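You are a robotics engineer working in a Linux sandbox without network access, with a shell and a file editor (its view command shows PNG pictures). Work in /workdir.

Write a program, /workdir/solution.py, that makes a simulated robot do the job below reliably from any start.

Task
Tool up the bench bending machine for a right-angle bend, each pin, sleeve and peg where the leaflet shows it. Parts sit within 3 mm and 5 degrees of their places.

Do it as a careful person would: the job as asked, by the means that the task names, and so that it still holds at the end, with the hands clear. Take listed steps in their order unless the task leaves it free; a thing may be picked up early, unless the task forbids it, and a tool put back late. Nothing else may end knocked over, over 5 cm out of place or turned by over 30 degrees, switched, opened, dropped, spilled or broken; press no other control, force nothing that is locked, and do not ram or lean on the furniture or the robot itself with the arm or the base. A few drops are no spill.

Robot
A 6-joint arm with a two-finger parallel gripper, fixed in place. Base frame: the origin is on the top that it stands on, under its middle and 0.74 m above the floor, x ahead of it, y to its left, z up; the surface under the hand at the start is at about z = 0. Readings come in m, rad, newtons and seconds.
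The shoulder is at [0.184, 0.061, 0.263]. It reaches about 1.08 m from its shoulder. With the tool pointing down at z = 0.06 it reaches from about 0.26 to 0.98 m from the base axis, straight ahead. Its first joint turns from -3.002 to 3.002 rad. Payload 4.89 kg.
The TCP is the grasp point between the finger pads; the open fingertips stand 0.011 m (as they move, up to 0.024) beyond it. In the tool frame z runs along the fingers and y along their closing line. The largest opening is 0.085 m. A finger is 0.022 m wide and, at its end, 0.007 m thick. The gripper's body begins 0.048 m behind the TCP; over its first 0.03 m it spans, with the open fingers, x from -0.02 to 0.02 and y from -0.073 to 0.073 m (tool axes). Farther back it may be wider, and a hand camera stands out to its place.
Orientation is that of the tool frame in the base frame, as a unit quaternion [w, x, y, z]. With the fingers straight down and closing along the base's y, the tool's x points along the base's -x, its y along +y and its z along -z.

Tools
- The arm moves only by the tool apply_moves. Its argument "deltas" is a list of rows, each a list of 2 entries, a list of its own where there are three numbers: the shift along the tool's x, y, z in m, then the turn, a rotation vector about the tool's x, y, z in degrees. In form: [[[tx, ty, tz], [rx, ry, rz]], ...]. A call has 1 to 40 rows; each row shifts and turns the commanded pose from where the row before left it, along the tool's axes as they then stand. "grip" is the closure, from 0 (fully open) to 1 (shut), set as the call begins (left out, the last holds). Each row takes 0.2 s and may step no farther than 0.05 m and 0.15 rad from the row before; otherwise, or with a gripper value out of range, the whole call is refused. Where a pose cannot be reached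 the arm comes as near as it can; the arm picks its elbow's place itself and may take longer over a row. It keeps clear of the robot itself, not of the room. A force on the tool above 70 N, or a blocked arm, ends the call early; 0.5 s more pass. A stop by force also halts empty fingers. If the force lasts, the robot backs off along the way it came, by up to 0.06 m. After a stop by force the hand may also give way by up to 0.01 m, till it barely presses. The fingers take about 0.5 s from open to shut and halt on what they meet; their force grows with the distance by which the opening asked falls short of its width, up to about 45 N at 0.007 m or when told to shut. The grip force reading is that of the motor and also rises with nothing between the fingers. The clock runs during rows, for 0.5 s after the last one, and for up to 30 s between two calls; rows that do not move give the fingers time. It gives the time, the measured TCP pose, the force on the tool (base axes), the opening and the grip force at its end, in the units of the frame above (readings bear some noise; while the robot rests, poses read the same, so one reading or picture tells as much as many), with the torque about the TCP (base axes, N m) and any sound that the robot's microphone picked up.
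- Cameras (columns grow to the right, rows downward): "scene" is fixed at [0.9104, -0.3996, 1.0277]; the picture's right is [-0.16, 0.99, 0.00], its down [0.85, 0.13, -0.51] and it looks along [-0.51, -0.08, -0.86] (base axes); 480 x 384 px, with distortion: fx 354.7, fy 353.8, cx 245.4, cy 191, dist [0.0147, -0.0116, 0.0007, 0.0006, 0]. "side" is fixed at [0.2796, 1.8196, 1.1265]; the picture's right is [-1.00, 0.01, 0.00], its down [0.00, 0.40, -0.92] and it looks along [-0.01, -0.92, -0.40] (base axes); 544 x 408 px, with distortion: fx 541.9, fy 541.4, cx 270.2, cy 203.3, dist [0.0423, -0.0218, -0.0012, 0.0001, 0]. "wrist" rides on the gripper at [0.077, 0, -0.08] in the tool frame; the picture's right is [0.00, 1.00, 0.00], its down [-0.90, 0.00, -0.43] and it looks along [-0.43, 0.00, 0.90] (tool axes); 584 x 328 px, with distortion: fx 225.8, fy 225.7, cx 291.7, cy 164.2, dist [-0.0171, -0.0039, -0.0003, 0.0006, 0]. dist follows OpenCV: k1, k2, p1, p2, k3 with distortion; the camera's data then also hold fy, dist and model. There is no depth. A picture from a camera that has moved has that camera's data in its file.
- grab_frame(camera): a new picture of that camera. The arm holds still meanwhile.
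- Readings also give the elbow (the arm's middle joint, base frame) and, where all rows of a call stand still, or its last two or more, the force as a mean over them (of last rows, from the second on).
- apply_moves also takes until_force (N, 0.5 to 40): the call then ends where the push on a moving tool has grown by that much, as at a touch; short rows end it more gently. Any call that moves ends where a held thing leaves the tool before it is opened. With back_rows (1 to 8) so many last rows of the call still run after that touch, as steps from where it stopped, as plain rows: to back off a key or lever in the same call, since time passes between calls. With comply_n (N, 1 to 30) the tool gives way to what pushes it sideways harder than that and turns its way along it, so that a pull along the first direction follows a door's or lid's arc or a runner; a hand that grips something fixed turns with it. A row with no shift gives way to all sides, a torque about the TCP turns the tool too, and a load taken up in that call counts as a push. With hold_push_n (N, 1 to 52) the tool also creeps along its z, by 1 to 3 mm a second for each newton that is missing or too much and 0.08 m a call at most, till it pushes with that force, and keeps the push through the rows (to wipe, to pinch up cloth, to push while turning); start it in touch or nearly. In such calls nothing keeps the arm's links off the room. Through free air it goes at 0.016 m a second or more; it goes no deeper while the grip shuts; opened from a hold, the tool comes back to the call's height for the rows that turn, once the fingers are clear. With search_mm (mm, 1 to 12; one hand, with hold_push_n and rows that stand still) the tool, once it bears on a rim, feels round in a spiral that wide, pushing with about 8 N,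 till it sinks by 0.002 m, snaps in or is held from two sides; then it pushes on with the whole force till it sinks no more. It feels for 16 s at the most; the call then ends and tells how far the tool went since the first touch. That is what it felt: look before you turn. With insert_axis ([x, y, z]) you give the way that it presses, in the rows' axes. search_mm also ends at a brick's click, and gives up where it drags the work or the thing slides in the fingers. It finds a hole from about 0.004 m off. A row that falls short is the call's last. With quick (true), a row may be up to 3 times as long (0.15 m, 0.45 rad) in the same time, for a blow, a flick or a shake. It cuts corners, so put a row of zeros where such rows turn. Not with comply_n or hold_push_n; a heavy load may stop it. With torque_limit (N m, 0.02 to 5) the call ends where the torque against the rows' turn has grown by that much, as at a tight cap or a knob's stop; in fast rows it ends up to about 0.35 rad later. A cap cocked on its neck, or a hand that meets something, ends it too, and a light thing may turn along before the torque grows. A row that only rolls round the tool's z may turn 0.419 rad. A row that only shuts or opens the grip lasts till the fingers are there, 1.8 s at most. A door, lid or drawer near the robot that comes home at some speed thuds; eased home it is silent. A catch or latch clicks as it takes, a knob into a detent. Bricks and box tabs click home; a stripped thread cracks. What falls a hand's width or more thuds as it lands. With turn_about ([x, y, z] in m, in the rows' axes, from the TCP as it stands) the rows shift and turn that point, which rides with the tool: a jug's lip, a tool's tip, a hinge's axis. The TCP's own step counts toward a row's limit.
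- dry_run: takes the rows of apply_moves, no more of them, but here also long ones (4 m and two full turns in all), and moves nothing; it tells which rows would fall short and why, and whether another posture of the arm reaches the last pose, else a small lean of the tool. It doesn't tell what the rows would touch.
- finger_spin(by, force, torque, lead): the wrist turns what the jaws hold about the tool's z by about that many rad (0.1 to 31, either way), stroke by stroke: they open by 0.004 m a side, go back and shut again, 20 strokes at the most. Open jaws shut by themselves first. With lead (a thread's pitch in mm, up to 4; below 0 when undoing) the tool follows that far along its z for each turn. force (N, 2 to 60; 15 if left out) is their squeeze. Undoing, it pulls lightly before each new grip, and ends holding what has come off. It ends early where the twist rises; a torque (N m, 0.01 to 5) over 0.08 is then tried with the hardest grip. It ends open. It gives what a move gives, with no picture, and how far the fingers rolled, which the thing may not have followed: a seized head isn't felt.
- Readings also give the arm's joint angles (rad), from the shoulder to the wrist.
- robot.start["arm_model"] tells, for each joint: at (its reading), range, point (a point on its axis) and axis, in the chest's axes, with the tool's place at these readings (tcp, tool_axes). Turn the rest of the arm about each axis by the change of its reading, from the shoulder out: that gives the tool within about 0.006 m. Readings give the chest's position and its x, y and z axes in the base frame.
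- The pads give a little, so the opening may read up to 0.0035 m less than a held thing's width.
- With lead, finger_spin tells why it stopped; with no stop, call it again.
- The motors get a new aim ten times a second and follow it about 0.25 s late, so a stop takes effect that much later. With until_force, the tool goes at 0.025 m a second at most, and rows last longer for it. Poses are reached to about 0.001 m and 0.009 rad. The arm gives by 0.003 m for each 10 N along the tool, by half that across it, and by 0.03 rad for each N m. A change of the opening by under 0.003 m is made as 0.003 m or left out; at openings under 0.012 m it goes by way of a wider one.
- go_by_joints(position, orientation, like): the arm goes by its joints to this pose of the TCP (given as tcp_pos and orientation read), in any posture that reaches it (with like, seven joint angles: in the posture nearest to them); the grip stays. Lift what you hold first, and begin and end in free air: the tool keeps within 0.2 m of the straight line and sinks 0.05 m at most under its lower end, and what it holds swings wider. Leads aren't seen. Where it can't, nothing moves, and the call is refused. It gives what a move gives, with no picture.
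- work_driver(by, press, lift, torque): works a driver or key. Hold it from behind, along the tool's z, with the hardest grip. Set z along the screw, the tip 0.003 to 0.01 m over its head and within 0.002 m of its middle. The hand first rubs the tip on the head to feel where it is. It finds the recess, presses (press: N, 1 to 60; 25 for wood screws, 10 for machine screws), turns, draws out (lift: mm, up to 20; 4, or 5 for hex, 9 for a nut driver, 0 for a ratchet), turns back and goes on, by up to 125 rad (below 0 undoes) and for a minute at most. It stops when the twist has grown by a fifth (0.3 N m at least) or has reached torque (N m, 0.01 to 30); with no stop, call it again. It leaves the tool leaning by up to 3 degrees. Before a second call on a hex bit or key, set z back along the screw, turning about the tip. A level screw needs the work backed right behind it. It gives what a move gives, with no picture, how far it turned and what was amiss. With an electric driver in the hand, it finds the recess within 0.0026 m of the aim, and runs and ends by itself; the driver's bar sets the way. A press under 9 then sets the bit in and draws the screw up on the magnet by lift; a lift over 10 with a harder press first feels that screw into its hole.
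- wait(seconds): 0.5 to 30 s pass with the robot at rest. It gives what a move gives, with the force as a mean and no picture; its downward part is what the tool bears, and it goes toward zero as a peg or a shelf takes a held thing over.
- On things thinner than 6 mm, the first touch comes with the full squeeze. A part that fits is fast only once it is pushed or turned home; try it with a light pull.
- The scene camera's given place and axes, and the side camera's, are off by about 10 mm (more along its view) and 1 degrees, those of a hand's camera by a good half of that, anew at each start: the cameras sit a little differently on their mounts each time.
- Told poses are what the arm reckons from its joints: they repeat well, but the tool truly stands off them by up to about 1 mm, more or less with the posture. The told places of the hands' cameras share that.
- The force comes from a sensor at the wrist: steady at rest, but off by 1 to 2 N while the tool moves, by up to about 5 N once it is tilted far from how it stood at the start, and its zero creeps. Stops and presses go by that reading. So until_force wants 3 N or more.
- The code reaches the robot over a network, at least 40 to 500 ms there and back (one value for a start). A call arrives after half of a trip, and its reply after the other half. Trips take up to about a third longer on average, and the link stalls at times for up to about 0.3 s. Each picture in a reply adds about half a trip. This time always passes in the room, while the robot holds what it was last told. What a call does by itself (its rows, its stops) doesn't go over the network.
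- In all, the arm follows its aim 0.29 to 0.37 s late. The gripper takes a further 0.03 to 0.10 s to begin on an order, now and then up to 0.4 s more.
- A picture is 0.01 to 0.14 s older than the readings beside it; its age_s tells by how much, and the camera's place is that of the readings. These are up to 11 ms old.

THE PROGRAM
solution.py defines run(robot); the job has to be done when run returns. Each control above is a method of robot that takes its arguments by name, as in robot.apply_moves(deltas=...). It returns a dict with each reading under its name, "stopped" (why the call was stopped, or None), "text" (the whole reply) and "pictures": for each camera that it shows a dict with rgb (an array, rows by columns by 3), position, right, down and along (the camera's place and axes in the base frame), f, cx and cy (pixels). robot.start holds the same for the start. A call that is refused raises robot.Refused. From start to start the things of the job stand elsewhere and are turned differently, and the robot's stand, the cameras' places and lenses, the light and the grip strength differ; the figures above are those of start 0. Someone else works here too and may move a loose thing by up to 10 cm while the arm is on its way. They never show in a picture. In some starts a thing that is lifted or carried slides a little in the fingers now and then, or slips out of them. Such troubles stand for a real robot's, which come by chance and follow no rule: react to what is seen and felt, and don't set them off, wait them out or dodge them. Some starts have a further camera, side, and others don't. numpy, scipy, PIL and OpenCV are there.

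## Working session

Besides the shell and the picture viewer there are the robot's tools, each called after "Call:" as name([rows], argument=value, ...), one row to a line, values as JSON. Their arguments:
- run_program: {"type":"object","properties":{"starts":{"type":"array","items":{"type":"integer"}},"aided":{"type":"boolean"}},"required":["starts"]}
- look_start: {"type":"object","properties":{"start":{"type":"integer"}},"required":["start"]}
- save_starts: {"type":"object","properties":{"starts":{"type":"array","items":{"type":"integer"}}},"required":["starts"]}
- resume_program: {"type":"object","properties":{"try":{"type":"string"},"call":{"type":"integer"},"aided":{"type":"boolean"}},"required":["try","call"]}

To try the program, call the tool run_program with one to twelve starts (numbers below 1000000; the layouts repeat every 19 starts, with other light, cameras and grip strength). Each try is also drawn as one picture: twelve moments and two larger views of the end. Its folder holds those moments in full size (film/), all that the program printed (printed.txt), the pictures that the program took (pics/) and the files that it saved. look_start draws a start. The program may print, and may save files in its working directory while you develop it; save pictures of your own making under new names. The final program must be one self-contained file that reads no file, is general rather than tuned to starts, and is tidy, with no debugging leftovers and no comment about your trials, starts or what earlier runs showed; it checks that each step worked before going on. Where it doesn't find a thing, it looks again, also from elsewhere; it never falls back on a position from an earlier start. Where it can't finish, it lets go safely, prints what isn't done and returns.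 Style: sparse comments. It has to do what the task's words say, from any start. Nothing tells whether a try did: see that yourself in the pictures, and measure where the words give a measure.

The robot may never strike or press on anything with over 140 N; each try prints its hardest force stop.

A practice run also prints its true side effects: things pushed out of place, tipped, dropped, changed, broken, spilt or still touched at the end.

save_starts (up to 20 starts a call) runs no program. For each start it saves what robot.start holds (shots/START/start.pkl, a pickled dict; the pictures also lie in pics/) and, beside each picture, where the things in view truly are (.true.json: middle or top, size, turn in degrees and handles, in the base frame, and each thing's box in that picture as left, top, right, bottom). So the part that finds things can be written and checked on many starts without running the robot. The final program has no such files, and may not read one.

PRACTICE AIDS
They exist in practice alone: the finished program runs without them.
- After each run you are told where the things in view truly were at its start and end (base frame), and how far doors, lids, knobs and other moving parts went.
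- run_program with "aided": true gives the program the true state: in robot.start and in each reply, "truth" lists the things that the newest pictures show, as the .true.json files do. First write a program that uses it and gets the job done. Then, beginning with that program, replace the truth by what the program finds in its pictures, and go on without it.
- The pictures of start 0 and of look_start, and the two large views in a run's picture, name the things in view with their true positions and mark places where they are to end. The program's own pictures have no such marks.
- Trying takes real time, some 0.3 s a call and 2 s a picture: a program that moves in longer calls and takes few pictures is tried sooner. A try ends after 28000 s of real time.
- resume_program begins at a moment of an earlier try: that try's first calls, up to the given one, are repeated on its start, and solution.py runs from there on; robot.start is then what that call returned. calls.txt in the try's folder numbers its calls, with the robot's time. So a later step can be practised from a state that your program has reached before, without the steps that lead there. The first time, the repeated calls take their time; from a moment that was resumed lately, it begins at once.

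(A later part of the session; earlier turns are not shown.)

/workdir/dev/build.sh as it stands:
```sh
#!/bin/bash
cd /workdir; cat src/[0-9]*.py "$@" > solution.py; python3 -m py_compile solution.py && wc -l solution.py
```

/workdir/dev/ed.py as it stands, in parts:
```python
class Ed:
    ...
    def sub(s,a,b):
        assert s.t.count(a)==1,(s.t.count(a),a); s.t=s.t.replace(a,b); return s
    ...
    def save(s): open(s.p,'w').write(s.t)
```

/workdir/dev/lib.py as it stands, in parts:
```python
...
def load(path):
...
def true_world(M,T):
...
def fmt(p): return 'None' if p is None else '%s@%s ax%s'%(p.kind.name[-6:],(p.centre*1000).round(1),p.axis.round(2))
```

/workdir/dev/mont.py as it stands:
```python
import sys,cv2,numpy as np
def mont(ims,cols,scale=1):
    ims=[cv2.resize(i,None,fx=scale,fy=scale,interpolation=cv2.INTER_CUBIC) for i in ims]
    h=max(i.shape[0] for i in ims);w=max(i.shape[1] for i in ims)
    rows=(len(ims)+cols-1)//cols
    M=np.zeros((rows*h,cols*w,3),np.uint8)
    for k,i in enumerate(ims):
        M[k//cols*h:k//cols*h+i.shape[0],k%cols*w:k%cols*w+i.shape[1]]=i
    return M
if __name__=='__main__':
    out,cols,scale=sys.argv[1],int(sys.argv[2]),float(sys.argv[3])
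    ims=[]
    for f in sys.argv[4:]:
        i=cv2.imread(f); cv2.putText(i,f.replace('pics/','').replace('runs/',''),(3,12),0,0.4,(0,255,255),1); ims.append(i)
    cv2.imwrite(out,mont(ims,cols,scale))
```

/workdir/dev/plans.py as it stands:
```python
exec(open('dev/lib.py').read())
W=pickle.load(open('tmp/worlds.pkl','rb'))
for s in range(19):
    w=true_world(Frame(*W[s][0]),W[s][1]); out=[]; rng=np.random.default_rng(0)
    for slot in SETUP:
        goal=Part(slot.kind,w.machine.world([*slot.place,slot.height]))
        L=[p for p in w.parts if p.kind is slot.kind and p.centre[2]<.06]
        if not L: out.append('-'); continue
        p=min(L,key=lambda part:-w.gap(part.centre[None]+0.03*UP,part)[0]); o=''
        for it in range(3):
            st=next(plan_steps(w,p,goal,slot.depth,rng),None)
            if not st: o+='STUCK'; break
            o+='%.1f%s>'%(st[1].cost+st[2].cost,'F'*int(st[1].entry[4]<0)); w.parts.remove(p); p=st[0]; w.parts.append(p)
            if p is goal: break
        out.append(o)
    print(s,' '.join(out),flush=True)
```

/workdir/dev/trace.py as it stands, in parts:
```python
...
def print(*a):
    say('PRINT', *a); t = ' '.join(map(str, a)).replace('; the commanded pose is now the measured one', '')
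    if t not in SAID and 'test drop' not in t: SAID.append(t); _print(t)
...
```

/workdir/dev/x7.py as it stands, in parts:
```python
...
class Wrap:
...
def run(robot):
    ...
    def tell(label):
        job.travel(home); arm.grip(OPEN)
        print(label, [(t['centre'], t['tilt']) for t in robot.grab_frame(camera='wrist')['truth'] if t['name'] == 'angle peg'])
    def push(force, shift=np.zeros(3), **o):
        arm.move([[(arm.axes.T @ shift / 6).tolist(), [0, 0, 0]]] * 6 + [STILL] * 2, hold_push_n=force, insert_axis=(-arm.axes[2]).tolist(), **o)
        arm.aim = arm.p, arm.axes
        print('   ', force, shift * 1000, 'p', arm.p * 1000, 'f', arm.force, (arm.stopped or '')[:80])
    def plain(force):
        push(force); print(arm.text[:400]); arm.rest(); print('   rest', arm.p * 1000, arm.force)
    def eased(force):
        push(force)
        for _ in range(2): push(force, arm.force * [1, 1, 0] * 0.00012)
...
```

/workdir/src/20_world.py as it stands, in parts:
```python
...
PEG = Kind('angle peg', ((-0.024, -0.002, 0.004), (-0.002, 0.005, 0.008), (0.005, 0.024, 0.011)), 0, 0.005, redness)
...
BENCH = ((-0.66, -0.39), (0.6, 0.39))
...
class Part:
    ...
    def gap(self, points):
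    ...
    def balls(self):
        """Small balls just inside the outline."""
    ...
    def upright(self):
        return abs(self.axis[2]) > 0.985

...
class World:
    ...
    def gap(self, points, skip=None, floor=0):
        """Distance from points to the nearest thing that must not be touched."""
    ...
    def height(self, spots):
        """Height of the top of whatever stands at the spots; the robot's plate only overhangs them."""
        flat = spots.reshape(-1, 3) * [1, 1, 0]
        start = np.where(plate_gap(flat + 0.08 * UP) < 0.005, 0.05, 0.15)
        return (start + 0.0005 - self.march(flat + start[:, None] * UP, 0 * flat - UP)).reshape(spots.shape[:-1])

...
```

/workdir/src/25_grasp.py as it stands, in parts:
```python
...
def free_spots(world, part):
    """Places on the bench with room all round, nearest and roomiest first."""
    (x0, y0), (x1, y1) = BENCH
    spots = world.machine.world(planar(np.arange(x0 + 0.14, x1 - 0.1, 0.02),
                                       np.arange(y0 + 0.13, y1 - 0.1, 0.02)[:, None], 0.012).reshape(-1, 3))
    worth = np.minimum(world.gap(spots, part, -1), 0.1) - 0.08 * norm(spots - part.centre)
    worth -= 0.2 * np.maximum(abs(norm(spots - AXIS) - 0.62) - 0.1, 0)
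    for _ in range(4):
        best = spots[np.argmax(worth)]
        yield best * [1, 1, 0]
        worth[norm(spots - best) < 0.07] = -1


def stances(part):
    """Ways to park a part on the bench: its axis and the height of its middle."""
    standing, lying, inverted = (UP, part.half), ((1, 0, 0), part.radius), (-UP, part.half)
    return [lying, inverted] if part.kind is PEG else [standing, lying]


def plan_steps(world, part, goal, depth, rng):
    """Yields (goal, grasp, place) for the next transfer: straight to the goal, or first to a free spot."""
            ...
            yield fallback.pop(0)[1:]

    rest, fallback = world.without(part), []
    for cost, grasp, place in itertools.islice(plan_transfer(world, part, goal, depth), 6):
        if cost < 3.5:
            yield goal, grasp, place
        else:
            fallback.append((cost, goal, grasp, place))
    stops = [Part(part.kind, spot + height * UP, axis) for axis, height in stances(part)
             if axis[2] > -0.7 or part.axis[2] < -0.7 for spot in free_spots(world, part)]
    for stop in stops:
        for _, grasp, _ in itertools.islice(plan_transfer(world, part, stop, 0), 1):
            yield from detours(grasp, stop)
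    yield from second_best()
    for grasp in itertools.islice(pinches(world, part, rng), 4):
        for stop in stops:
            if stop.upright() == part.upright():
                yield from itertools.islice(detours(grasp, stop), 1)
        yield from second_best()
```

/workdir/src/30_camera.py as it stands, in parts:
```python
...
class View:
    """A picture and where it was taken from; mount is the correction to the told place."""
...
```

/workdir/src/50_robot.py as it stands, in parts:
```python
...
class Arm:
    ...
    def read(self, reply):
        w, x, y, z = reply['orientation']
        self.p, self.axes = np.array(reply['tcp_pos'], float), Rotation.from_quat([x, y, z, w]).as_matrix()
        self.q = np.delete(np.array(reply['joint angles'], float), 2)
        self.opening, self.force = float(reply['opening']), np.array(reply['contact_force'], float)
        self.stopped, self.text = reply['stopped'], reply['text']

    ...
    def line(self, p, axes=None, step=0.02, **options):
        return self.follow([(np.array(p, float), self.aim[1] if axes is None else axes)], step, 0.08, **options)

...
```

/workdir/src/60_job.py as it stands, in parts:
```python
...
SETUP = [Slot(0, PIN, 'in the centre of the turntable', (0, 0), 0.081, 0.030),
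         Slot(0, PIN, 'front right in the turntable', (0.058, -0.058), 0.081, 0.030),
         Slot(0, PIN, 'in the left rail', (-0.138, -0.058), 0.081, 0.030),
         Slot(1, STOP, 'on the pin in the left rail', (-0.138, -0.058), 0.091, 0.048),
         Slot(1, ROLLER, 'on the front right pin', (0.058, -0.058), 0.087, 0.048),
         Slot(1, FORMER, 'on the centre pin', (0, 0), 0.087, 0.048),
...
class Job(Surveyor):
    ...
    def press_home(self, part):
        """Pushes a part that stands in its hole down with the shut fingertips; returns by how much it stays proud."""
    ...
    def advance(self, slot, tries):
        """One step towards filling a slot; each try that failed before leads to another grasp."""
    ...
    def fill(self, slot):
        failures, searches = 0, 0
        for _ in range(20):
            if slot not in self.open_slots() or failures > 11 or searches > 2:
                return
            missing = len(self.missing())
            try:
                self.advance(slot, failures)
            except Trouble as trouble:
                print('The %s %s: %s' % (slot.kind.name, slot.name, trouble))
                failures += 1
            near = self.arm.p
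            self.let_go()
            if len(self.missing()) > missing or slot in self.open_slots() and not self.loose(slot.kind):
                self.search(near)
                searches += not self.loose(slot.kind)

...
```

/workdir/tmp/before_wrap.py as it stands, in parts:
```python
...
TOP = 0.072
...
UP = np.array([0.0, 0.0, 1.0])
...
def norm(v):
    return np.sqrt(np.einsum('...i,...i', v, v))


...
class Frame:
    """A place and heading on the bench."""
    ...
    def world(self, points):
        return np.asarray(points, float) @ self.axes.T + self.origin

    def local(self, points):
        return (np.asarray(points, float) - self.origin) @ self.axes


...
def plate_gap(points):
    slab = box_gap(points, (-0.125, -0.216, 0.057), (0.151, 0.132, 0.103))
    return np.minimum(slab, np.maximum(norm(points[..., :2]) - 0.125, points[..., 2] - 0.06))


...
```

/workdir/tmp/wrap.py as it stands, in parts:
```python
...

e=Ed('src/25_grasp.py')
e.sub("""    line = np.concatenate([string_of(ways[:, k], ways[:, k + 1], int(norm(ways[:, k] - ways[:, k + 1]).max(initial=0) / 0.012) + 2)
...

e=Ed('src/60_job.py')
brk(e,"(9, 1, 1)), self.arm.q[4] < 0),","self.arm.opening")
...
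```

View /workdir/tmp/m.png

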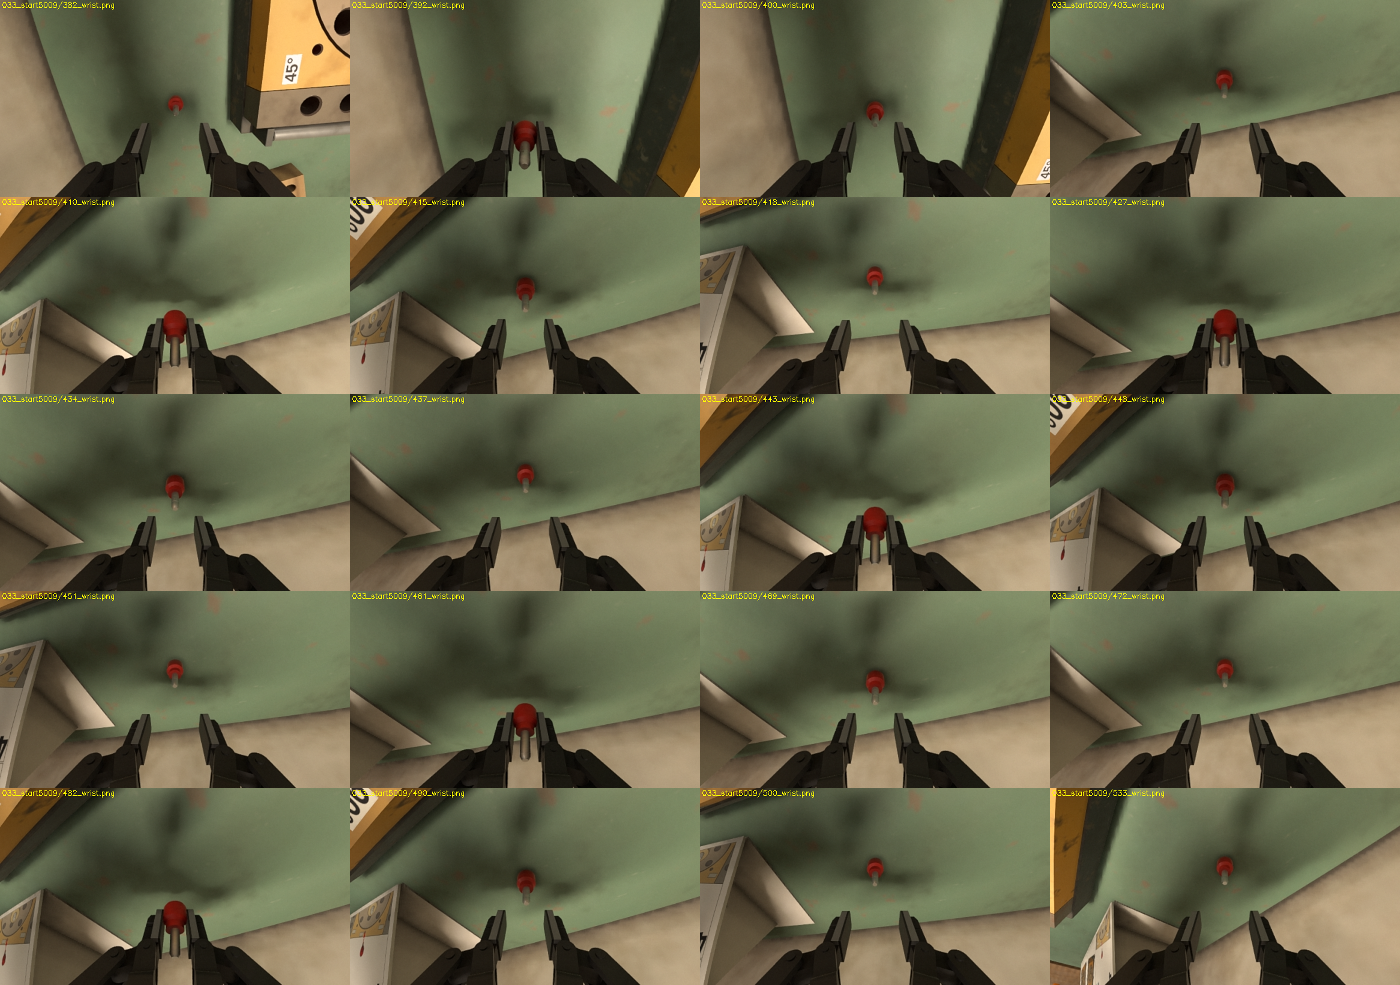

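```bash
cd /workdir && export OMP_NUM_THREADS=1 OPENBLAS_NUM_THREADS=1 && cat > tmp/a.py <<'E'
exec(open('/workdir/dev/lib.py').read())
W=pickle.load(open('tmp/worlds.pkl','rb'))
def seated(s):
    w=true_world(Frame(*W[s][0]),W[s][1]); G=lambda sl: Part(sl.kind,w.machine.world([*sl.place,sl.height]))
    w.parts=[G(sl) for sl in SETUP[:6]]; return w,G(SETUP[6])
for n in ('382','403','418'):
    w,goal=seated(12); j=json.load(open('runs/033_start5009/pics/%s_wrist.json'%n)); j['rgb']=cv2.imread('runs/033_start5009/pics/%s_wrist.png'%n)[...,::-1]; v=View(j)
    im=v.rgb.astype(int); yy,xx=np.nonzero(im[...,0]>2*im[...,1]+15); ray=v.axes@np.r_[(np.array([xx.mean(),yy.mean()])-v.middle)/v.focal,1]
    c=v.p+ray*(0.012-v.p[2])/ray[2]; c[2]=.024; p=Part(PEG,c,-UP); w.parts.append(p)
    print(n,fmt(p),w.machine.local(c))
    for st in itertools.islice(plan_steps(w,p,goal,.022,np.random.default_rng(0)),4): print('    ',st[0] is goal,fmt(st[0]),'%.1f %.1f'%(st[1].cost,st[2].cost))
E
python3 tmp/a.py
cat > dev/pegs.py <<'E'
exec(open('/workdir/dev/lib.py').read())
W=pickle.load(open('tmp/worlds.pkl','rb'))
def case(n):
    rng=np.random.default_rng(n)
    while True:
        s=rng.integers(19); w=true_world(Frame(*W[s][0]),W[s][1]); G=lambda sl: Part(sl.kind,w.machine.world([*sl.place,sl.height]))
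        if not w.leaflet or not w.holder or len(w.parts)!=7: continue
        old=[p for p in w.parts if p.kind is PEG][0]; w.parts=[G(sl) for sl in SETUP[:6]]; goal=G(SETUP[6])
        c=old.centre+(goal.centre-old.centre)*rng.random()+rng.normal(0,.07,3); a=rng.uniform(0,6.28)
        p=Part(PEG,c,-UP if n%2 else [np.cos(a),np.sin(a),0]); h=float(w.height(c)); h=0 if h<.003 else TOP if abs(h-TOP)<.003 else None
        if h is None: continue
        p.centre[2]=h+(p.half if n%2 else p.radius); b=p.balls(); b[:,2]+=.004
        if (w.gap(b[:,:3],None,-1)-b[:,3]).min()>.003: w.parts.append(p); return s,w,p,goal,SETUP[6]
if __name__=='__main__':
    from collections import Counter; C=Counter()
    for n in eval(sys.argv[1]):
        s,w,p,goal,slot=case(n); rng=np.random.default_rng(0); res=''; t=time.time(); p0=fmt(p); l=w.machine.local(p.centre)
        for it in range(5):
            st=next(plan_steps(w,p,goal,slot.depth,rng),None)
            if not st: res+='x'; break
            if st[0] is goal: res+='G'; break
            res+='i' if st[0].axis[2]<-.7 else 'l'; w.parts.remove(p); p=st[0]; w.parts.append(p)
        C[res]+=1
        if res[-1]!='G' or len(res)>3: print(n,s,res,p0,(l*1000).round(),'%.0fs'%(time.time()-t),flush=True)
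    print(sorted(C.items()))
E
(timeout 500 python3 dev/pegs.py "range(0,80)" > tmp/o1 & timeout 500 python3 dev/pegs.py "range(80,160)" > tmp/o2; wait; cat tmp/o1 tmp/o2)
```

```text
382 le peg@[513.5 466.4  24. ] ax[-0. -0. -1.] [-0.1356  0.178   0.024 ]
     False le peg@[571.6 439.6  24. ] ax[ 0.  0. -1.] 0.1 0.0
     False le peg@[556.8 361.   24. ] ax[-0.  0. -1.] 0.2 0.2
     False le peg@[584.9 294.7  24. ] ax[ 0. -0. -1.] 1.1 0.1
     False le peg@[586.4 518.3  24. ] ax[ 0.  0. -1.] 0.1 0.0
403 le peg@[604.3 369.9  24. ] ax[-0. -0. -1.] [-0.0576  0.2851  0.024 ]
     False le peg@[599.8 373.3  24. ] ax[ 0.  0. -1.] 0.4 0.0
     False le peg@[549.3 321.7  24. ] ax[-0. -0. -1.] 0.4 0.2
     False le peg@[571.6 439.6  24. ] ax[ 0.  0. -1.] 0.4 0.0
     False le peg@[622.  491.2  24. ] ax[-0.  0. -1.] 0.4 0.0
418 le peg@[554.6 319.9  24. ] ax[-0. -0. -1.] [0.0008 0.2455 0.024 ]
     False le peg@[549.3 321.7  24. ] ax[ 0.  0. -1.] 0.6 0.0
     False le peg@[599.8 373.3  24. ] ax[ 0.  0. -1.] 0.6 0.0
     False le peg@[571.6 439.6  24. ] ax[ 0.  0. -1.] 0.6 0.0
     False le peg@[577.5 255.4  24. ] ax[ 0.  0. -1.] 0.7 0.2
5 12 iiiii le peg@[406.7 428.8  96. ] ax[-0. -0. -1.] [-79.  80.  96.] 19s
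9 16 iiiii le peg@[ 222.8 -555.5   96. ] ax[-0. -0. -1.] [-64. 117.  96.] 17s
14 2 x le peg@[ 293.9 -862.8   11. ] ax[-0.95 -0.3   0.  ] [-163.  309.   11.] 5s
41 12 iiiii le peg@[423.3 445.8  96. ] ax[-0. -0. -1.] [-99.  93.  96.] 16s
43 12 iiiii le peg@[438.1 360.4  96. ] ax[-0. -0. -1.] [-17. 123.  96.] 23s
57 12 iiiii le peg@[393.6 529.   96. ] ax[-0. -0. -1.] [-175.   49.   96.] 17s
[('G', 6), ('iiiii', 5), ('ilG', 20), ('lG', 48), ('x', 1)]
85 13 iiiii le peg@[ 117.7 -767.3   24. ] ax[-0. -0. -1.] [-149.  183.   24.] 16s
89 16 iiiii le peg@[ 303.2 -513.2   96. ] ax[-0. -0. -1.] [-109.   38.   96.] 18s
91 13 iiiii le peg@[   5.2 -659.2   24. ] ax[-0. -0. -1.] [  5. 204.  24.] 19s
115 11 iiiii le peg@[ 212.  -570.7   96. ] ax[-0. -0. -1.] [-18.  70.  96.] 18s
123 12 iiiii le peg@[462.9 344.6  24. ] ax[-0. -0. -1.] [ -6. 151.  24.] 18s
125 16 iiiii le peg@[ 127.4 -601.5   24. ] ax[-0. -0. -1.] [ -9. 207.  24.] 20s
151 13 iiiii le peg@[ 125.5 -634.1   96. ] ax[-0. -0. -1.] [-49.  94.  96.] 17s
153 13 iiiii le peg@[ 214.5 -638.2   96. ] ax[-0. -0. -1.] [-107.   27.   96.] 17s
157 0 iiiii le peg@[ 207.9 -373.8   96. ] ax[-0. -0. -1.] [59.  8. 96.] 17s
[('G', 7), ('iiiii', 9), ('ilG', 25), ('lG', 39)]
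```

```bash
cd /workdir && export OMP_NUM_THREADS=1 OPENBLAS_NUM_THREADS=1 && python3 - <<'E'
import sys; sys.path.insert(0,'dev')
from ed import Ed
e=Ed('src/25_grasp.py')
e.sub('"""Places on the bench with room all round, nearest and roomiest first."""','"""Places with room all round, in different areas of the bench; nearest and roomiest first."""')
e.sub("""    for _ in range(4):
        best = spots[np.argmax(worth)]""","""    for apart in (0.07, 0.22) * 4:
        best = spots[np.argmax(worth)]""")
e.sub("worth[norm(spots - best) < 0.07] = -1","worth[norm(spots - best) < apart] = -1")
e.sub("""    stops = [Part(part.kind, spot + height * UP, axis) for axis, height in stances(part)
             if axis[2] > -0.7 or part.axis[2] < -0.7 for spot in free_spots(world, part)]
""","""    stops = [Part(part.kind, spot + height * UP, axis)
             for (axis, height), spot in itertools.product(stances(part), free_spots(world, part))
             if axis[2] > -0.7 or part.axis[2] < -0.7 and norm(spot - part.centre) > 0.15]
""")
e.save()
e=Ed('src/60_job.py')
e.sub("failures, searches = 0, 0","failures, in_a_row, searches = 0, 0, 0")
e.sub("""                self.advance(slot, failures)
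""","""                self.advance(slot, in_a_row)
                in_a_row = 0
""")
e.sub("                failures += 1\n","                failures, in_a_row = failures + 1, in_a_row + 1\n")
e.save()
E
(timeout 570 python3 dev/pegs.py "range(0,100)" > tmp/o1 & timeout 570 python3 dev/pegs.py "range(100,200)" > tmp/o2; wait; cat tmp/o1 tmp/o2)
```

```text
[('G', 7), ('ilG', 30), ('lG', 63)]
[('G', 6), ('ilG', 38), ('lG', 56)]
```

```bash
cd /workdir && export OMP_NUM_THREADS=1 OPENBLAS_NUM_THREADS=1 && cat > dev/anywhere.py <<'E'
exec(open('/workdir/dev/lib.py').read())
W=pickle.load(open('tmp/worlds.pkl','rb'))
def case(n):
    rng=np.random.default_rng(n)
    while True:
        s=rng.integers(19); w=true_world(Frame(*W[s][0]),W[s][1]); G=lambda sl: Part(sl.kind,w.machine.world([*sl.place,sl.height]))
        if not w.leaflet or not w.holder or len(w.parts)!=7: continue
        k=rng.integers(7); slot=SETUP[k]
        for sl in SETUP[:k+1]:
            old=[p for p in w.parts if p.kind is sl.kind and p.centre[2]<.06][0]; w.parts.remove(old)
            if sl is not slot: w.parts.append(G(sl))
        goal=G(slot); up=rng.random()<.35
        c=old.centre+(goal.centre-old.centre)*rng.random()+rng.normal(0,.05 if up else .14,3); a=rng.uniform(0,6.28)
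        l=w.machine.local(c)[:2]
        if (l<np.array(BENCH[0])+.02).any() or (l>np.array(BENCH[1])-.02).any() or plate_gap(c*[1,1,0]+.08*UP)<0: continue
        p=Part(slot.kind,c,-UP if up else [np.cos(a),np.sin(a),0]); h=float(w.height(c)); h=0 if h<.003 else TOP if abs(h-TOP)<.003 else None
        if h is None: continue
        p.centre[2]=h+(p.half if up else p.radius); b=p.balls(); b[:,2]+=.004
        if (w.gap(b[:,:3],None,-1)-b[:,3]).min()>.003: w.parts.append(p); return s,w,p,goal,slot
if __name__=='__main__':
    from collections import Counter; C=Counter()
    for n in eval(sys.argv[1]):
        s,w,p,goal,slot=case(n); rng=np.random.default_rng(0); res=''; t=time.time(); p0=fmt(p); l=w.machine.local(p.centre); tries=1
        for it in range(6):
            st=list(itertools.islice(plan_steps(w,p,goal,slot.depth,rng),1+tries)); tries=0
            if not st:
                res+='x'
                if res.count('x')>1: break
                continue
            st=st[-1]
            if st[0] is goal: res+='G'; break
            res+='u' if st[0].upright() else 'l'; w.parts.remove(p); p=st[0]; w.parts.append(p)
        C[res]+=1
        if res[-1]!='G' or len(res)>3: print(n,s,res,p0,(l*1000).round(),'%.0fs'%(time.time()-t),flush=True)
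    print(sorted(C.items()))
E
(python3 dev/anywhere.py "range(0,250)" > tmp/o1 2>&1; python3 dev/plans.py > tmp/o3 2>&1) & (python3 dev/anywhere.py "range(250,500)" > tmp/o2 2>&1; python3 dev/cover.py "range(60)" > tmp/o4 2>&1); wait; cat tmp/o1 tmp/o2 tmp/o4; tail -n 4 tmp/o3 | cut -c1-300
```

```text
Still running in the background as job /tmp/bash_jobs.1000/3ed77d82d43f (pid 7435).
```

```bash
cd /workdir && sleep 200; cat tmp/o1 tmp/o2 tmp/o4; cat /tmp/bash_jobs.1000/3ed77d82d43f/rc
```

```text
237 14 xx sleeve@[  24.4 -320.2   19. ] ax[-0. -0. -1.] [214. -25.  19.] 38s
[('G', 158), ('lG', 71), ('uG', 4), ('ulG', 16), ('xx', 1)]
412 16 xx roller@[-190.7 -305.4   19. ] ax[-0.67 -0.74  0.  ] [419. 131.  19.] 15s
[('G', 159), ('lG', 76), ('uG', 1), ('ulG', 13), ('xx', 1)]
3 11 leaflet FAILstuck sleeve@[-232.4 -299.5   19. ] ax[-0.1   0.99  0.  ] [497. 146.  19.] 22s
12 8 leaflet FAILstuck roller@[-200.5 -395.2   19. ] ax[-0.64  0.77  0.  ] [471. 164.  19.] 22s
27 14 machine FAILstuck roller@[ -27.5 -395.1   19. ] ax[-0.96  0.29  0.  ] [212.  66.  19.] 26s
32 6 other FAILstuck pin@[ 540.9 -946.9    9.8] ax[-0.88 -0.47  0.  ] [-621.  -39.   10.] 22s
45 14 machine FAILstuck roller@[ -17.4 -384.9   19. ] ax[-0.99  0.16  0.  ] [210.  51.  19.] 25s
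53 0 other FAILstuck pin@[ 622.7 -929.9    9.8] ax[-0.94 -0.33  0.  ] [-611.  188.   10.] 24s
[(('holder', 'direct'), 2), (('holder', 'via0'), 8), (('leaflet', 'FAILstuck'), 2), (('leaflet', 'via0'), 3), (('machine', 'FAILstuck'), 2), (('machine', 'direct'), 6), (('machine', 'via0'), 23), (('other', 'FAILstuck'), 2), (('other', 'direct'), 5), (('other', 'via0'), 5), (('plate', 'via0'), 2)]
0
```

```bash
cd /workdir && head -8 tmp/c1.txt | cut -c1-60; cut -c1-200 tmp/o3 | tail -n 5; tail -n 2 runs/033_start5003/calls.txt; python3 - <<'E'
t=open('dev/x7.py').read()
i=t.index("    def plain(force):")
t=t[:i]+'''    def eased(force, give):
        push(force, arm.force * [1, 1, 0] * give)
    def cocking(d):
        def f(force, give):
            push(25, np.array(d) * (0.002 if give else 0))
        return f
    tell('as left')
    for name, f in (('eased', eased), ('-y', cocking((0, -1, 0))), ('eased', eased), ('+x', cocking((1, 0, 0))), ('eased', eased), ('-x+y', cocking((-.9, .9, 0))), ('eased', eased)):
        arm.press = f
        try: job.press_home(peg)
        except Trouble as e: print(e); arm.line(arm.p + 0.04 * UP)
        tell(name)
'''
open('dev/x8.py','w').write(t)
E
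dev/build.sh dev/x8.py
```

```text
[(('holder', 'direct'), 1), (('holder', 'via0'), 4), (('leaf
14 0.1> 0.1> 0.1> 1.3> 2.0> 0.1> 0.1>
15 0.1> 0.1> 0.1> 0.6> 0.4> 0.1> 0.1>
16 0.2> 0.3> 0.1> 1.3> 2.2F> 0.5> 0.1>
17 0.1> 0.1> 0.2> 0.6> 0.9> 1.0> 0.3>2.0>
18 0.1> 0.1> 0.1> 0.6> 1.3> 0.4> 0.4>1.5>
180 424.6 s grab_frame
181 430.9 s apply_moves
1909 solution.py
```

Call:
resume_program(try="033_start5003", call=180, aided=true)

```text
start 5003: the program ran to its end; ended at 566 s after 76 calls; force stops 0; side effects: none; picture: runs/034_start5003/film.png
truly, at the start (base frame, m): hardened pin middle [0.496, -0.531, 0.039], turned -68.0 degrees; large former middle [-0.072, -0.34, 0.015], turned 10.0 degrees; hardened pin middle [0.422, -0.424, 0.039], turned 159.0 degrees; bright roller middle [0.229, -0.346, 0.015], turned -112.0 degrees; hardened pin middle [0.403, -0.776, 0.039], turned -126.0 degrees; stop sleeve middle [-0.146, -0.264, 0.019], turned 145.0 degrees; angle peg middle [0.238, -0.748, 0.03], turned 140.0 degrees; pin holder middle [0.276, -0.743, 0.014], turned 140.0 degrees; leaflet middle [-0.278, -0.423, 0.133], turned 120.0 degrees
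truly, at the end (base frame, m): hardened pin middle [0.106, -0.425, 0.081], turned -110.0 degrees; large former middle [0.101, -0.507, 0.087], turned 55.0 degrees; hardened pin middle [0.235, -0.572, 0.081], turned 132.0 degrees; bright roller middle [0.106, -0.425, 0.087], turned -135.0 degrees; hardened pin middle [0.101, -0.507, 0.081], turned -148.0 degrees; stop sleeve middle [0.236, -0.572, 0.091], turned -147.0 degrees; angle peg middle [0.015, -0.583, 0.074], turned 109.0 degrees; pin holder middle [0.276, -0.743, 0.014], turned 140.0 degrees; leaflet middle [-0.278, -0.423, 0.133], turned 120.0 degrees
as left [([0.015, -0.583, 0.075], 3)]
    48 [-0.  0.  0.] p [  18.8 -584.1  122.5] f [ 1.5 15.2 48.1] 
    48 [0.2 1.8 0. ] p [  19.1 -583.6  122.4] f [ 3.5  9.7 49.2] 
    48 [0.4 1.2 0. ] p [  19.4 -583.2  122.3] f [ 0.2  6.5 48.5] 
eased [([0.015, -0.583, 0.075], 2)]
    25 [0 0 0] p [  19.6 -583.2  122.3] f [ 0.7  8.1 24.5] 
    25 [ 0. -2.  0.] p [  19.7 -583.4  122.3] f [ 0.8 11.2 25. ] 
    25 [ 0. -2.  0.] p [  19.6 -585.   122.4] f [ 1.6 14.1 23.3] 
-y [([0.015, -0.583, 0.075], 3)]
    48 [-0.  0.  0.] p [  19.5 -583.1  122.3] f [ 1.6 15.7 48.2] 
    48 [0.2 1.9 0. ] p [  19.5 -582.9  122.3] f [ 1.2 10.3 49.2] 
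    48 [0.1 1.2 0. ] p [  19.6 -582.6  122.2] f [ 1.3  7.1 48.4] 
eased [([0.015, -0.582, 0.074], 1)]
    25 [0 0 0] p [  19.5 -583.3  122.2] f [ 0.8  8.3 24.4] 
    25 [2. 0. 0.] p [  19.6 -583.3  122.2] f [-2.4  8.9 24.3] 
    25 [2. 0. 0.] p [  21.1 -583.5  122.1] f [-6.1  6.2 23.3] 
+x [([0.015, -0.583, 0.075], 3)]
    48 [-0.  0.  0.] p [  19.2 -583.7  122.3] f [ 0.3 12.3 47.4] 
    48 [0.  1.5 0. ] p [  19.3 -583.7  122.3] f [ 0.3  9.5 47.1] 
    48 [0.  1.1 0. ] p [  19.3 -583.6  122.3] f [ 0.2  6.8 48.7] 
eased [([0.015, -0.583, 0.075], 3)]
    25 [-0.  0.  0.] p [  18.3 -583.9  123. ] f [ 0.2  7.8 24.5] 
    25 [-1.8  1.8  0. ] p [  17.5 -583.4  122.6] f [ 2.7  1.1 23.3] 
    25 [-1.8  1.8  0. ] p [  16.7 -582.8  122.4] f [ 5.1 -1.6 25.2] 
-x+y [([0.015, -0.583, 0.074], 0)]
    48 [-0.  0.  0.] p [  19.4 -583.   122.1] f [ 0.6 13.  48. ] 
    48 [0.1 1.6 0. ] p [  19.4 -582.9  122.1] f [ 3.4  9.4 47.4] 
    48 [0.4 1.1 0. ] p [  19.4 -582.7  122.1] f [ 0.1  7.1 49. ] 
eased [([0.015, -0.583, 0.074], 0)]
```

```bash
cd /workdir && dev/build.sh && md5sum solution.py && cp solution.py tmp/final_v2.py && diff tmp/final_v1.py solution.py; awk 'length>120' solution.py
```

```text
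1868 solution.py
f0e946428854f26deedcc7eb4e5d7600  solution.py
637c637
<     """Places on the bench with room all round, nearest and roomiest first."""
---
>     """Places with room all round, in different areas of the bench; nearest and roomiest first."""
643c643
<     for _ in range(4):
---
>     for apart in (0.07, 0.22) * 4:
646c646
<         worth[norm(spots - best) < 0.07] = -1
---
>         worth[norm(spots - best) < apart] = -1
680,681c680,682
<     stops = [Part(part.kind, spot + height * UP, axis) for axis, height in stances(part)
<              if axis[2] > -0.7 or part.axis[2] < -0.7 for spot in free_spots(world, part)]
---
>     stops = [Part(part.kind, spot + height * UP, axis)
>              for (axis, height), spot in itertools.product(stances(part), free_spots(world, part))
>              if axis[2] > -0.7 or part.axis[2] < -0.7 and norm(spot - part.centre) > 0.15]
1287,1289c1288,1291
<     def press(self, force, **options):
<         """Pushes straight down, whichever way the hand leans."""
<         self.move([STILL] * 8, hold_push_n=force, insert_axis=(-self.axes[2]).tolist(), **options)
---
>     def press(self, force, give=0.0, **options):
>         """Pushes straight down, whichever way the hand leans; it yields to a side load by give (m per N)."""
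>         aside = [(self.axes.T @ (self.force * [give, give, 0]) / 6).tolist(), [0, 0, 0]] if give else STILL
>         self.move([aside] * 6 + [STILL] * 2, hold_push_n=force, insert_axis=(-self.axes[2]).tolist(), **options)
1732c1734,1735
<         self.arm.press(48)
---
>         for give in (0, 0.00012, 0.00012):  # a side load would leave the part cocked
>             self.arm.press(48, give)
1823c1826
<         failures, searches = 0, 0
---
>         failures, in_a_row, searches = 0, 0, 0
1829c1832,1833
<                 self.advance(slot, failures)
---
>                 self.advance(slot, in_a_row)
>                 in_a_row = 0
1832c1836
<                 failures += 1
---
>                 failures, in_a_row = failures + 1, in_a_row + 1
```

Call:
run_program(starts=[70001,70002,70003,70004,70005,70006,70007,70008,70009,70010,70011,70012])

```text
start 70001: the program ran to its end; ended at 387 s after 181 calls; force stops 0; side effects: none; picture: runs/035_start70001/film.png
truly, at the start (base frame, m): hardened pin middle [0.478, -0.712, 0.039], turned 42.0 degrees; large former middle [-0.132, -0.297, 0.015], turned -39.0 degrees; hardened pin middle [0.464, -0.596, 0.039], turned -103.0 degrees; bright roller middle [0.106, -0.234, 0.015], turned -132.0 degrees; hardened pin middle [0.471, -0.643, 0.039], turned 142.0 degrees; stop sleeve middle [-0.08, -0.371, 0.019], turned 89.0 degrees; angle peg middle [0.393, -0.53, 0.024], turned -25.0 degrees
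truly, at the end (base frame, m): hardened pin middle [0.148, -0.528, 0.081], turned 20.0 degrees; large former middle [0.148, -0.528, 0.087], turned 34.0 degrees; hardened pin middle [0.16, -0.447, 0.081], turned -136.0 degrees; bright roller middle [0.16, -0.448, 0.087], turned -108.0 degrees; hardened pin middle [0.277, -0.604, 0.081], turned 127.0 degrees; stop sleeve middle [0.277, -0.604, 0.091], turned 154.0 degrees; angle peg middle [0.056, -0.596, 0.074], turned -59.0 degrees; pin holder middle [0.373, -0.74, 0.014], turned 127.0 degrees

start 70002: the program ran to its end; ended at 381 s after 180 calls; force stops 0; side effects: none; picture: runs/035_start70002/film.png
truly, at the start (base frame, m): hardened pin middle [0.496, -0.531, 0.039], turned -68.0 degrees; large former middle [-0.072, -0.34, 0.015], turned 10.0 degrees; hardened pin middle [0.422, -0.424, 0.039], turned 159.0 degrees; bright roller middle [0.229, -0.346, 0.015], turned -112.0 degrees; hardened pin middle [0.403, -0.776, 0.039], turned -126.0 degrees; stop sleeve middle [-0.146, -0.264, 0.019], turned 145.0 degrees; angle peg middle [0.238, -0.748, 0.03], turned 140.0 degrees; leaflet middle [-0.278, -0.423, 0.133], turned 120.0 degrees
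truly, at the end (base frame, m): hardened pin middle [0.235, -0.572, 0.081], turned -100.0 degrees; large former middle [0.1, -0.507, 0.087], turned 55.0 degrees; hardened pin middle [0.105, -0.425, 0.081], turned 116.0 degrees; bright roller middle [0.106, -0.424, 0.087], turned -129.0 degrees; hardened pin middle [0.101, -0.507, 0.081], turned -148.0 degrees; stop sleeve middle [0.235, -0.573, 0.091], turned -147.0 degrees; angle peg middle [0.015, -0.583, 0.074], turned 25.0 degrees; leaflet middle [-0.278, -0.423, 0.133], turned 120.0 degrees; pin holder middle [0.276, -0.743, 0.014], turned 140.0 degrees

start 70003: the program ran to its end; ended at 420 s after 209 calls; force stops 0; side effects: none; picture: runs/035_start70003/film.png
truly, at the start (base frame, m): hardened pin middle [0.417, -0.656, 0.039], turned 60.0 degrees; large former middle [-0.148, -0.3, 0.015], turned 64.0 degrees; hardened pin middle [0.442, -0.603, 0.039], turned 14.0 degrees; bright roller middle [0.238, -0.457, 0.015], turned 31.0 degrees; hardened pin middle [0.208, -0.91, 0.039], turned -102.0 degrees; stop sleeve middle [-0.04, -0.393, 0.019], turned -10.0 degrees; angle peg middle [0.171, -0.871, 0.024], turned 163.0 degrees; leaflet middle [-0.315, -0.45, 0.133], turned 118.0 degrees
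truly, at the end (base frame, m): hardened pin middle [0.081, -0.614, 0.081], turned 32.0 degrees; large former middle [0.081, -0.614, 0.087], turned 136.0 degrees; hardened pin middle [0.096, -0.533, 0.081], turned -15.0 degrees; bright roller middle [0.096, -0.533, 0.087], turned 10.0 degrees; hardened pin middle [0.207, -0.694, 0.081], turned -100.0 degrees; stop sleeve middle [0.207, -0.694, 0.091], turned 42.0 degrees; angle peg middle [-0.013, -0.679, 0.074], turned 144.0 degrees; pin holder middle [0.3, -0.833, 0.014], turned 125.0 degrees
The bright roller on the front right pin: the fingers missed

start 70004: the program ran to its end; ended at 505 s after 244 calls; force stops 0; side effects: none; picture: runs/035_start70004/film.png
truly, at the start (base frame, m): hardened pin middle [0.539, -0.465, 0.039], turned -113.0 degrees; large former middle [0.097, -0.29, 0.015], turned 150.0 degrees; hardened pin middle [0.562, -0.604, 0.043], turned 146.0 degrees; bright roller middle [-0.023, -0.24, 0.015], turned 74.0 degrees; hardened pin middle [0.665, -0.739, 0.039], turned 112.0 degrees; stop sleeve middle [0.006, -0.44, 0.019], turned -20.0 degrees; angle peg middle [0.465, -0.762, 0.024], turned -164.0 degrees; pin holder middle [0.568, -0.642, 0.014], turned 146.0 degrees
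truly, at the end (base frame, m): hardened pin middle [0.267, -0.438, 0.081], turned -140.0 degrees; large former middle [0.283, -0.519, 0.087], turned -160.0 degrees; hardened pin middle [0.43, -0.547, 0.081], turned 139.0 degrees; bright roller middle [0.267, -0.438, 0.087], turned 165.0 degrees; hardened pin middle [0.283, -0.519, 0.081], turned 84.0 degrees; stop sleeve middle [0.43, -0.547, 0.091], turned 38.0 degrees; angle peg middle [0.22, -0.614, 0.074], turned 177.0 degrees; pin holder middle [0.568, -0.641, 0.014], turned 147.0 degrees
The stop sleeve on the pin in the left rail: the fingers missed
The large former on the centre pin: it slipped out of the fingers

start 70005: the program ran to its end; ended at 358 s after 185 calls; force stops 0; side effects: none; picture: runs/035_start70005/film.png
truly, at the start (base frame, m): hardened pin middle [0.583, -0.701, 0.039], turned 40.0 degrees; large former middle [-0.009, -0.323, 0.015], turned -123.0 degrees; hardened pin middle [0.48, -0.46, 0.039], turned 18.0 degrees; bright roller middle [0.282, -0.262, 0.015], turned -152.0 degrees; hardened pin middle [0.435, -0.758, 0.039], turned 110.0 degrees; stop sleeve middle [-0.129, -0.381, 0.019], turned -10.0 degrees; angle peg middle [0.501, -0.558, 0.024], turned 56.0 degrees
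truly, at the end (base frame, m): hardened pin middle [0.183, -0.506, 0.081], turned 10.0 degrees; large former middle [0.183, -0.505, 0.087], turned -77.0 degrees; hardened pin middle [0.175, -0.424, 0.081], turned -17.0 degrees; bright roller middle [0.175, -0.424, 0.087], turned -173.0 degrees; hardened pin middle [0.327, -0.548, 0.081], turned 110.0 degrees; stop sleeve middle [0.327, -0.548, 0.091], turned 45.0 degrees; angle peg middle [0.11, -0.594, 0.074], turned 19.0 degrees

start 70006: the program ran to its end; ended at 482 s after 228 calls; force stops 0; side effects: none; picture: runs/035_start70006/film.png
truly, at the start (base frame, m): hardened pin middle [0.664, 0.126, 0.039], turned 35.0 degrees; large former middle [0.49, 0.107, 0.015], turned -164.0 degrees; hardened pin middle [0.668, 0.05, 0.01], turned 5.0 degrees; bright roller middle [0.243, -0.199, 0.015], turned 118.0 degrees; hardened pin middle [0.738, -0.191, 0.039], turned 49.0 degrees; stop sleeve middle [0.11, -0.23, 0.019], turned -59.0 degrees; angle peg middle [0.708, -0.093, 0.024], turned 82.0 degrees; pin holder middle [0.773, -0.034, 0.014], turned -172.0 degrees
truly, at the end (base frame, m): hardened pin middle [0.411, -0.078, 0.081], turned 0.0 degrees; large former middle [0.477, -0.128, 0.087], turned 166.0 degrees; hardened pin middle [0.606, -0.053, 0.081], turned -21.0 degrees; bright roller middle [0.411, -0.078, 0.087], turned 164.0 degrees; hardened pin middle [0.477, -0.128, 0.081], turned 39.0 degrees; stop sleeve middle [0.606, -0.053, 0.091], turned -47.0 degrees; angle peg middle [0.492, -0.242, 0.074], turned -85.0 degrees

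start 70007: the program ran to its end; ended at 520 s after 259 calls; force stops 0; side effects: none; picture: runs/035_start70007/film.png
truly, at the start (base frame, m): hardened pin middle [0.506, -0.512, 0.039], turned -132.0 degrees; large former middle [0.067, -0.323, 0.015], turned -18.0 degrees; hardened pin middle [0.457, -0.629, 0.043], turned 154.0 degrees; bright roller middle [0.408, -0.307, 0.015], turned 158.0 degrees; hardened pin middle [0.574, -0.623, 0.039], turned -45.0 degrees; stop sleeve middle [-0.062, -0.344, 0.019], turned 139.0 degrees; angle peg middle [0.404, -0.7, 0.03], turned 49.0 degrees; pin holder middle [0.468, -0.665, 0.014], turned 154.0 degrees
truly, at the end (base frame, m): hardened pin middle [0.386, -0.549, 0.081], turned -142.0 degrees; large former middle [0.243, -0.506, 0.087], turned -171.0 degrees; hardened pin middle [0.235, -0.424, 0.081], turned 141.0 degrees; bright roller middle [0.235, -0.424, 0.087], turned 132.0 degrees; hardened pin middle [0.243, -0.506, 0.081], turned -70.0 degrees; stop sleeve middle [0.386, -0.549, 0.091], turned -135.0 degrees; angle peg middle [0.17, -0.594, 0.074], turned 29.0 degrees; pin holder middle [0.468, -0.665, 0.014], turned 154.0 degrees
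The stop sleeve on the pin in the left rail: the fingers missed
The large former on the centre pin: stopped on the way: stopped in row 5: the held thing left the tool; the commanded pose is now the measured one

start 70008: the program ran to its end; ended at 492 s after 213 calls; force stops 0; side effects: none; picture: runs/035_start70008/film.png
truly, at the start (base frame, m): hardened pin middle [0.146, 0.76, 0.039], turned 148.0 degrees; large former middle [0.275, 0.134, 0.015], turned -14.0 degrees; hardened pin middle [0.171, 0.601, 0.039], turned 74.0 degrees; bright roller middle [0.279, -0.008, 0.015], turned -109.0 degrees; hardened pin middle [0.312, 0.719, 0.039], turned 17.0 degrees; stop sleeve middle [0.22, 0.068, 0.019], turned -178.0 degrees; angle peg middle [0.419, 0.628, 0.011], turned -171.0 degrees
truly, at the end (base frame, m): hardened pin middle [0.314, 0.366, 0.081], turned 108.0 degrees; large former middle [0.314, 0.366, 0.087], turned 22.0 degrees; hardened pin middle [0.283, 0.513, 0.081], turned 62.0 degrees; bright roller middle [0.247, 0.32, 0.087], turned -44.0 degrees; hardened pin middle [0.247, 0.32, 0.081], turned -1.0 degrees; stop sleeve middle [0.283, 0.513, 0.091], turned -87.0 degrees; angle peg middle [0.427, 0.345, 0.074], turned -47.0 degrees

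start 70009: the program ran to its end; ended at 375 s after 182 calls; force stops 0; side effects: none; picture: runs/035_start70009/film.png
truly, at the start (base frame, m): hardened pin middle [0.458, -0.622, 0.039], turned -123.0 degrees; large former middle [0.178, -0.267, 0.015], turned 160.0 degrees; hardened pin middle [0.404, -0.509, 0.039], turned 87.0 degrees; bright roller middle [0.048, -0.309, 0.015], turned 62.0 degrees; hardened pin middle [0.48, -0.687, 0.039], turned -2.0 degrees; stop sleeve middle [-0.087, -0.412, 0.019], turned -32.0 degrees; angle peg middle [0.275, -0.788, 0.03], turned 147.0 degrees
truly, at the end (base frame, m): hardened pin middle [0.18, -0.456, 0.081], turned -143.0 degrees; large former middle [0.17, -0.536, 0.087], turned 163.0 degrees; hardened pin middle [0.169, -0.537, 0.081], turned 67.0 degrees; bright roller middle [0.18, -0.456, 0.087], turned 101.0 degrees; hardened pin middle [0.301, -0.61, 0.081], turned -15.0 degrees; stop sleeve middle [0.3, -0.61, 0.091], turned 35.0 degrees; angle peg middle [0.08, -0.608, 0.074], turned 135.0 degrees; pin holder middle [0.312, -0.779, 0.014], turned 147.0 degrees

start 70010: the program ran to its end; ended at 467 s after 241 calls; force stops 0; side effects: none; picture: runs/035_start70010/film.png
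truly, at the start (base frame, m): hardened pin middle [0.56, -0.483, 0.039], turned 139.0 degrees; large former middle [0.299, -0.221, 0.015], turned 138.0 degrees; hardened pin middle [0.511, -0.431, 0.039], turned -144.0 degrees; bright roller middle [-0.161, -0.327, 0.015], turned -143.0 degrees; hardened pin middle [0.458, -0.712, 0.043], turned 165.0 degrees; stop sleeve middle [-0.034, -0.36, 0.019], turned -165.0 degrees; angle peg middle [0.324, -0.65, 0.024], turned 165.0 degrees; pin holder middle [0.44, -0.678, 0.014], turned 165.0 degrees
truly, at the end (base frame, m): hardened pin middle [0.169, -0.385, 0.081], turned 98.0 degrees; large former middle [0.183, -0.465, 0.087], turned 93.0 degrees; hardened pin middle [0.183, -0.465, 0.081], turned -179.0 degrees; bright roller middle [0.169, -0.385, 0.087], turned -93.0 degrees; hardened pin middle [0.328, -0.499, 0.081], turned 153.0 degrees; stop sleeve middle [0.327, -0.5, 0.091], turned -105.0 degrees; angle peg middle [0.116, -0.558, 0.074], turned 150.0 degrees
The pin in the left rail: it slipped out of the fingers
The large former on the centre pin: stopped on the way: stopped in row 8: the held thing left the tool; the commanded pose is now the measured one

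start 70011: the program ran to its end; ended at 404 s after 204 calls; force stops 0; side effects: none; picture: runs/035_start70011/film.png
truly, at the start (base frame, m): hardened pin middle [0.607, -0.507, 0.039], turned -99.0 degrees; large former middle [0.369, -0.159, 0.015], turned 38.0 degrees; hardened pin middle [0.556, -0.314, 0.039], turned -175.0 degrees; bright roller middle [0.036, -0.409, 0.015], turned 50.0 degrees; hardened pin middle [0.611, -0.588, 0.039], turned -141.0 degrees; stop sleeve middle [0.1, -0.269, 0.019], turned 168.0 degrees; angle peg middle [0.525, -0.621, 0.028], turned 100.0 degrees
truly, at the end (base frame, m): hardened pin middle [0.463, -0.492, 0.081], turned -109.0 degrees; large former middle [0.315, -0.459, 0.087], turned 9.0 degrees; hardened pin middle [0.316, -0.459, 0.081], turned 153.0 degrees; bright roller middle [0.302, -0.378, 0.087], turned 87.0 degrees; hardened pin middle [0.302, -0.378, 0.081], turned -164.0 degrees; stop sleeve middle [0.462, -0.492, 0.091], turned -117.0 degrees; angle peg middle [0.251, -0.552, 0.074], turned 73.0 degrees; pin holder middle [0.518, -0.661, 0.014], turned 126.0 degrees

start 70012: the program ran to its end; ended at 402 s after 189 calls; force stops 0; side effects: none; picture: runs/035_start70012/film.png
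truly, at the start (base frame, m): hardened pin middle [0.547, -0.606, 0.043], turned -179.0 degrees; large former middle [0.288, -0.125, 0.015], turned 35.0 degrees; hardened pin middle [0.429, -0.352, 0.039], turned -137.0 degrees; bright roller middle [0.041, -0.247, 0.015], turned 159.0 degrees; hardened pin middle [0.587, -0.674, 0.039], turned 113.0 degrees; stop sleeve middle [-0.027, -0.29, 0.019], turned 150.0 degrees; angle peg middle [0.421, -0.587, 0.024], turned 5.0 degrees
truly, at the end (base frame, m): hardened pin middle [0.232, -0.423, 0.081], turned 156.0 degrees; large former middle [0.232, -0.423, 0.087], turned 15.0 degrees; hardened pin middle [0.38, -0.449, 0.081], turned -149.0 degrees; bright roller middle [0.215, -0.342, 0.087], turned -127.0 degrees; hardened pin middle [0.215, -0.343, 0.081], turned 90.0 degrees; stop sleeve middle [0.381, -0.449, 0.091], turned -135.0 degrees; angle peg middle [0.17, -0.52, 0.074], turned -24.0 degrees; pin holder middle [0.521, -0.634, 0.014], turned -179.0 degrees
```

```bash
cd /workdir && awk '$2>735 && $2<790' runs/033_start5009/calls.txt | tr '\n' ';'; diff <(head -c 100000 runs/025_start53/solution.py | tail -n 30) /dev/null | head -5; tail -n 25 runs/025_start53/solution.py | cut -c1-160
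```

```text
362 735.4 s apply_moves;363 737.6 s apply_moves;364 737.7 s grab_frame;365 740.1 s apply_moves;366 741.4 s apply_moves;367 742.5 s apply_moves;368 743.9 s apply_moves;369 744.0 s grab_frame;370 749.4 s apply_moves;371 752.6 s apply_moves;372 752.7 s grab_frame;373 753.9 s apply_moves;374 757.9 s apply_moves;375 758.8 s apply_moves;376 759.8 s apply_moves;377 760.7 s apply_moves;378 761.8 s apply_moves;379 765.8 s apply_moves;380 768.4 s apply_moves;381 768.5 s grab_frame;382 770.9 s apply_moves;383 771.8 s apply_moves;384 773.0 s apply_moves;385 774.5 s apply_moves;386 775.8 s apply_moves;387 775.9 s grab_frame;388 781.8 s apply_moves;389 783.0 s apply_moves;390 783.0 s grab_frame;391 784.2 s apply_moves;392 788.1 s apply_moves;393 789.8 s apply_moves;1,30d0
<                     held=self.held and (self.held.kind.name, self.held.centre, self.held.axis), parts=[(p.kind.name, p.centre, p.axis) for p in w.parts],
<                     holder=w.holder and (*w.holder.origin[:2], w.holder.yaw), leaflet=w.leaflet and (*w.leaflet.origin[:2], w.leaflet.yaw)))
<     return v
< Pilot.snap = snap
TRUTH = [None]; LATEST = {}
def true_loose(kind):
    return [(np.array(t['centre']), t['tilt']) for r in REC[-6:] for t in r['truth'] or [] if t['name'].endswith(kind.name)]
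_ex = Job.examine
def examine(self, part):
    r = _ex(self, part); T = true_loose(part.kind)
    if T:
        c, tilt = min(T[::-1], key=lambda t: norm(t[0] - (r or part).centre))
        say(' ' * DEPTH[0] + 'TRUTH', 'found' if r else 'rejected', 'err %.1f' % (1000 * norm(c - (r or part).centre)), part.kind.name, 'local', (self.world.mac
    return r
Job.examine = examine
class Spy:
    def __init__(s, r): s.r = r
    def __getattr__(s, n): return getattr(s.r, n)
    def grab_frame(s, **k):
        reply = s.r.grab_frame(**k); TRUTH[0] = reply.get('truth'); return reply
def run(robot):
    robot = Spy(robot)
    try: _run(robot)
    except Exception: print(traceback.format_exc()[-900:])
    finally:
        job = JOB[0]; m = job.world.machine
        print('cpu', round(time.process_time()), 'views', len(REC), 'machine', short(m))
        open('log.txt', 'w').write('\n'.join(LOG) + '\n')
        pickle.dump(dict(rec=REC, mount=job.mount, machine=(*m.origin[:2], m.yaw), truth=None, bench=job.bench), open('survey.pkl', 'wb'))
```

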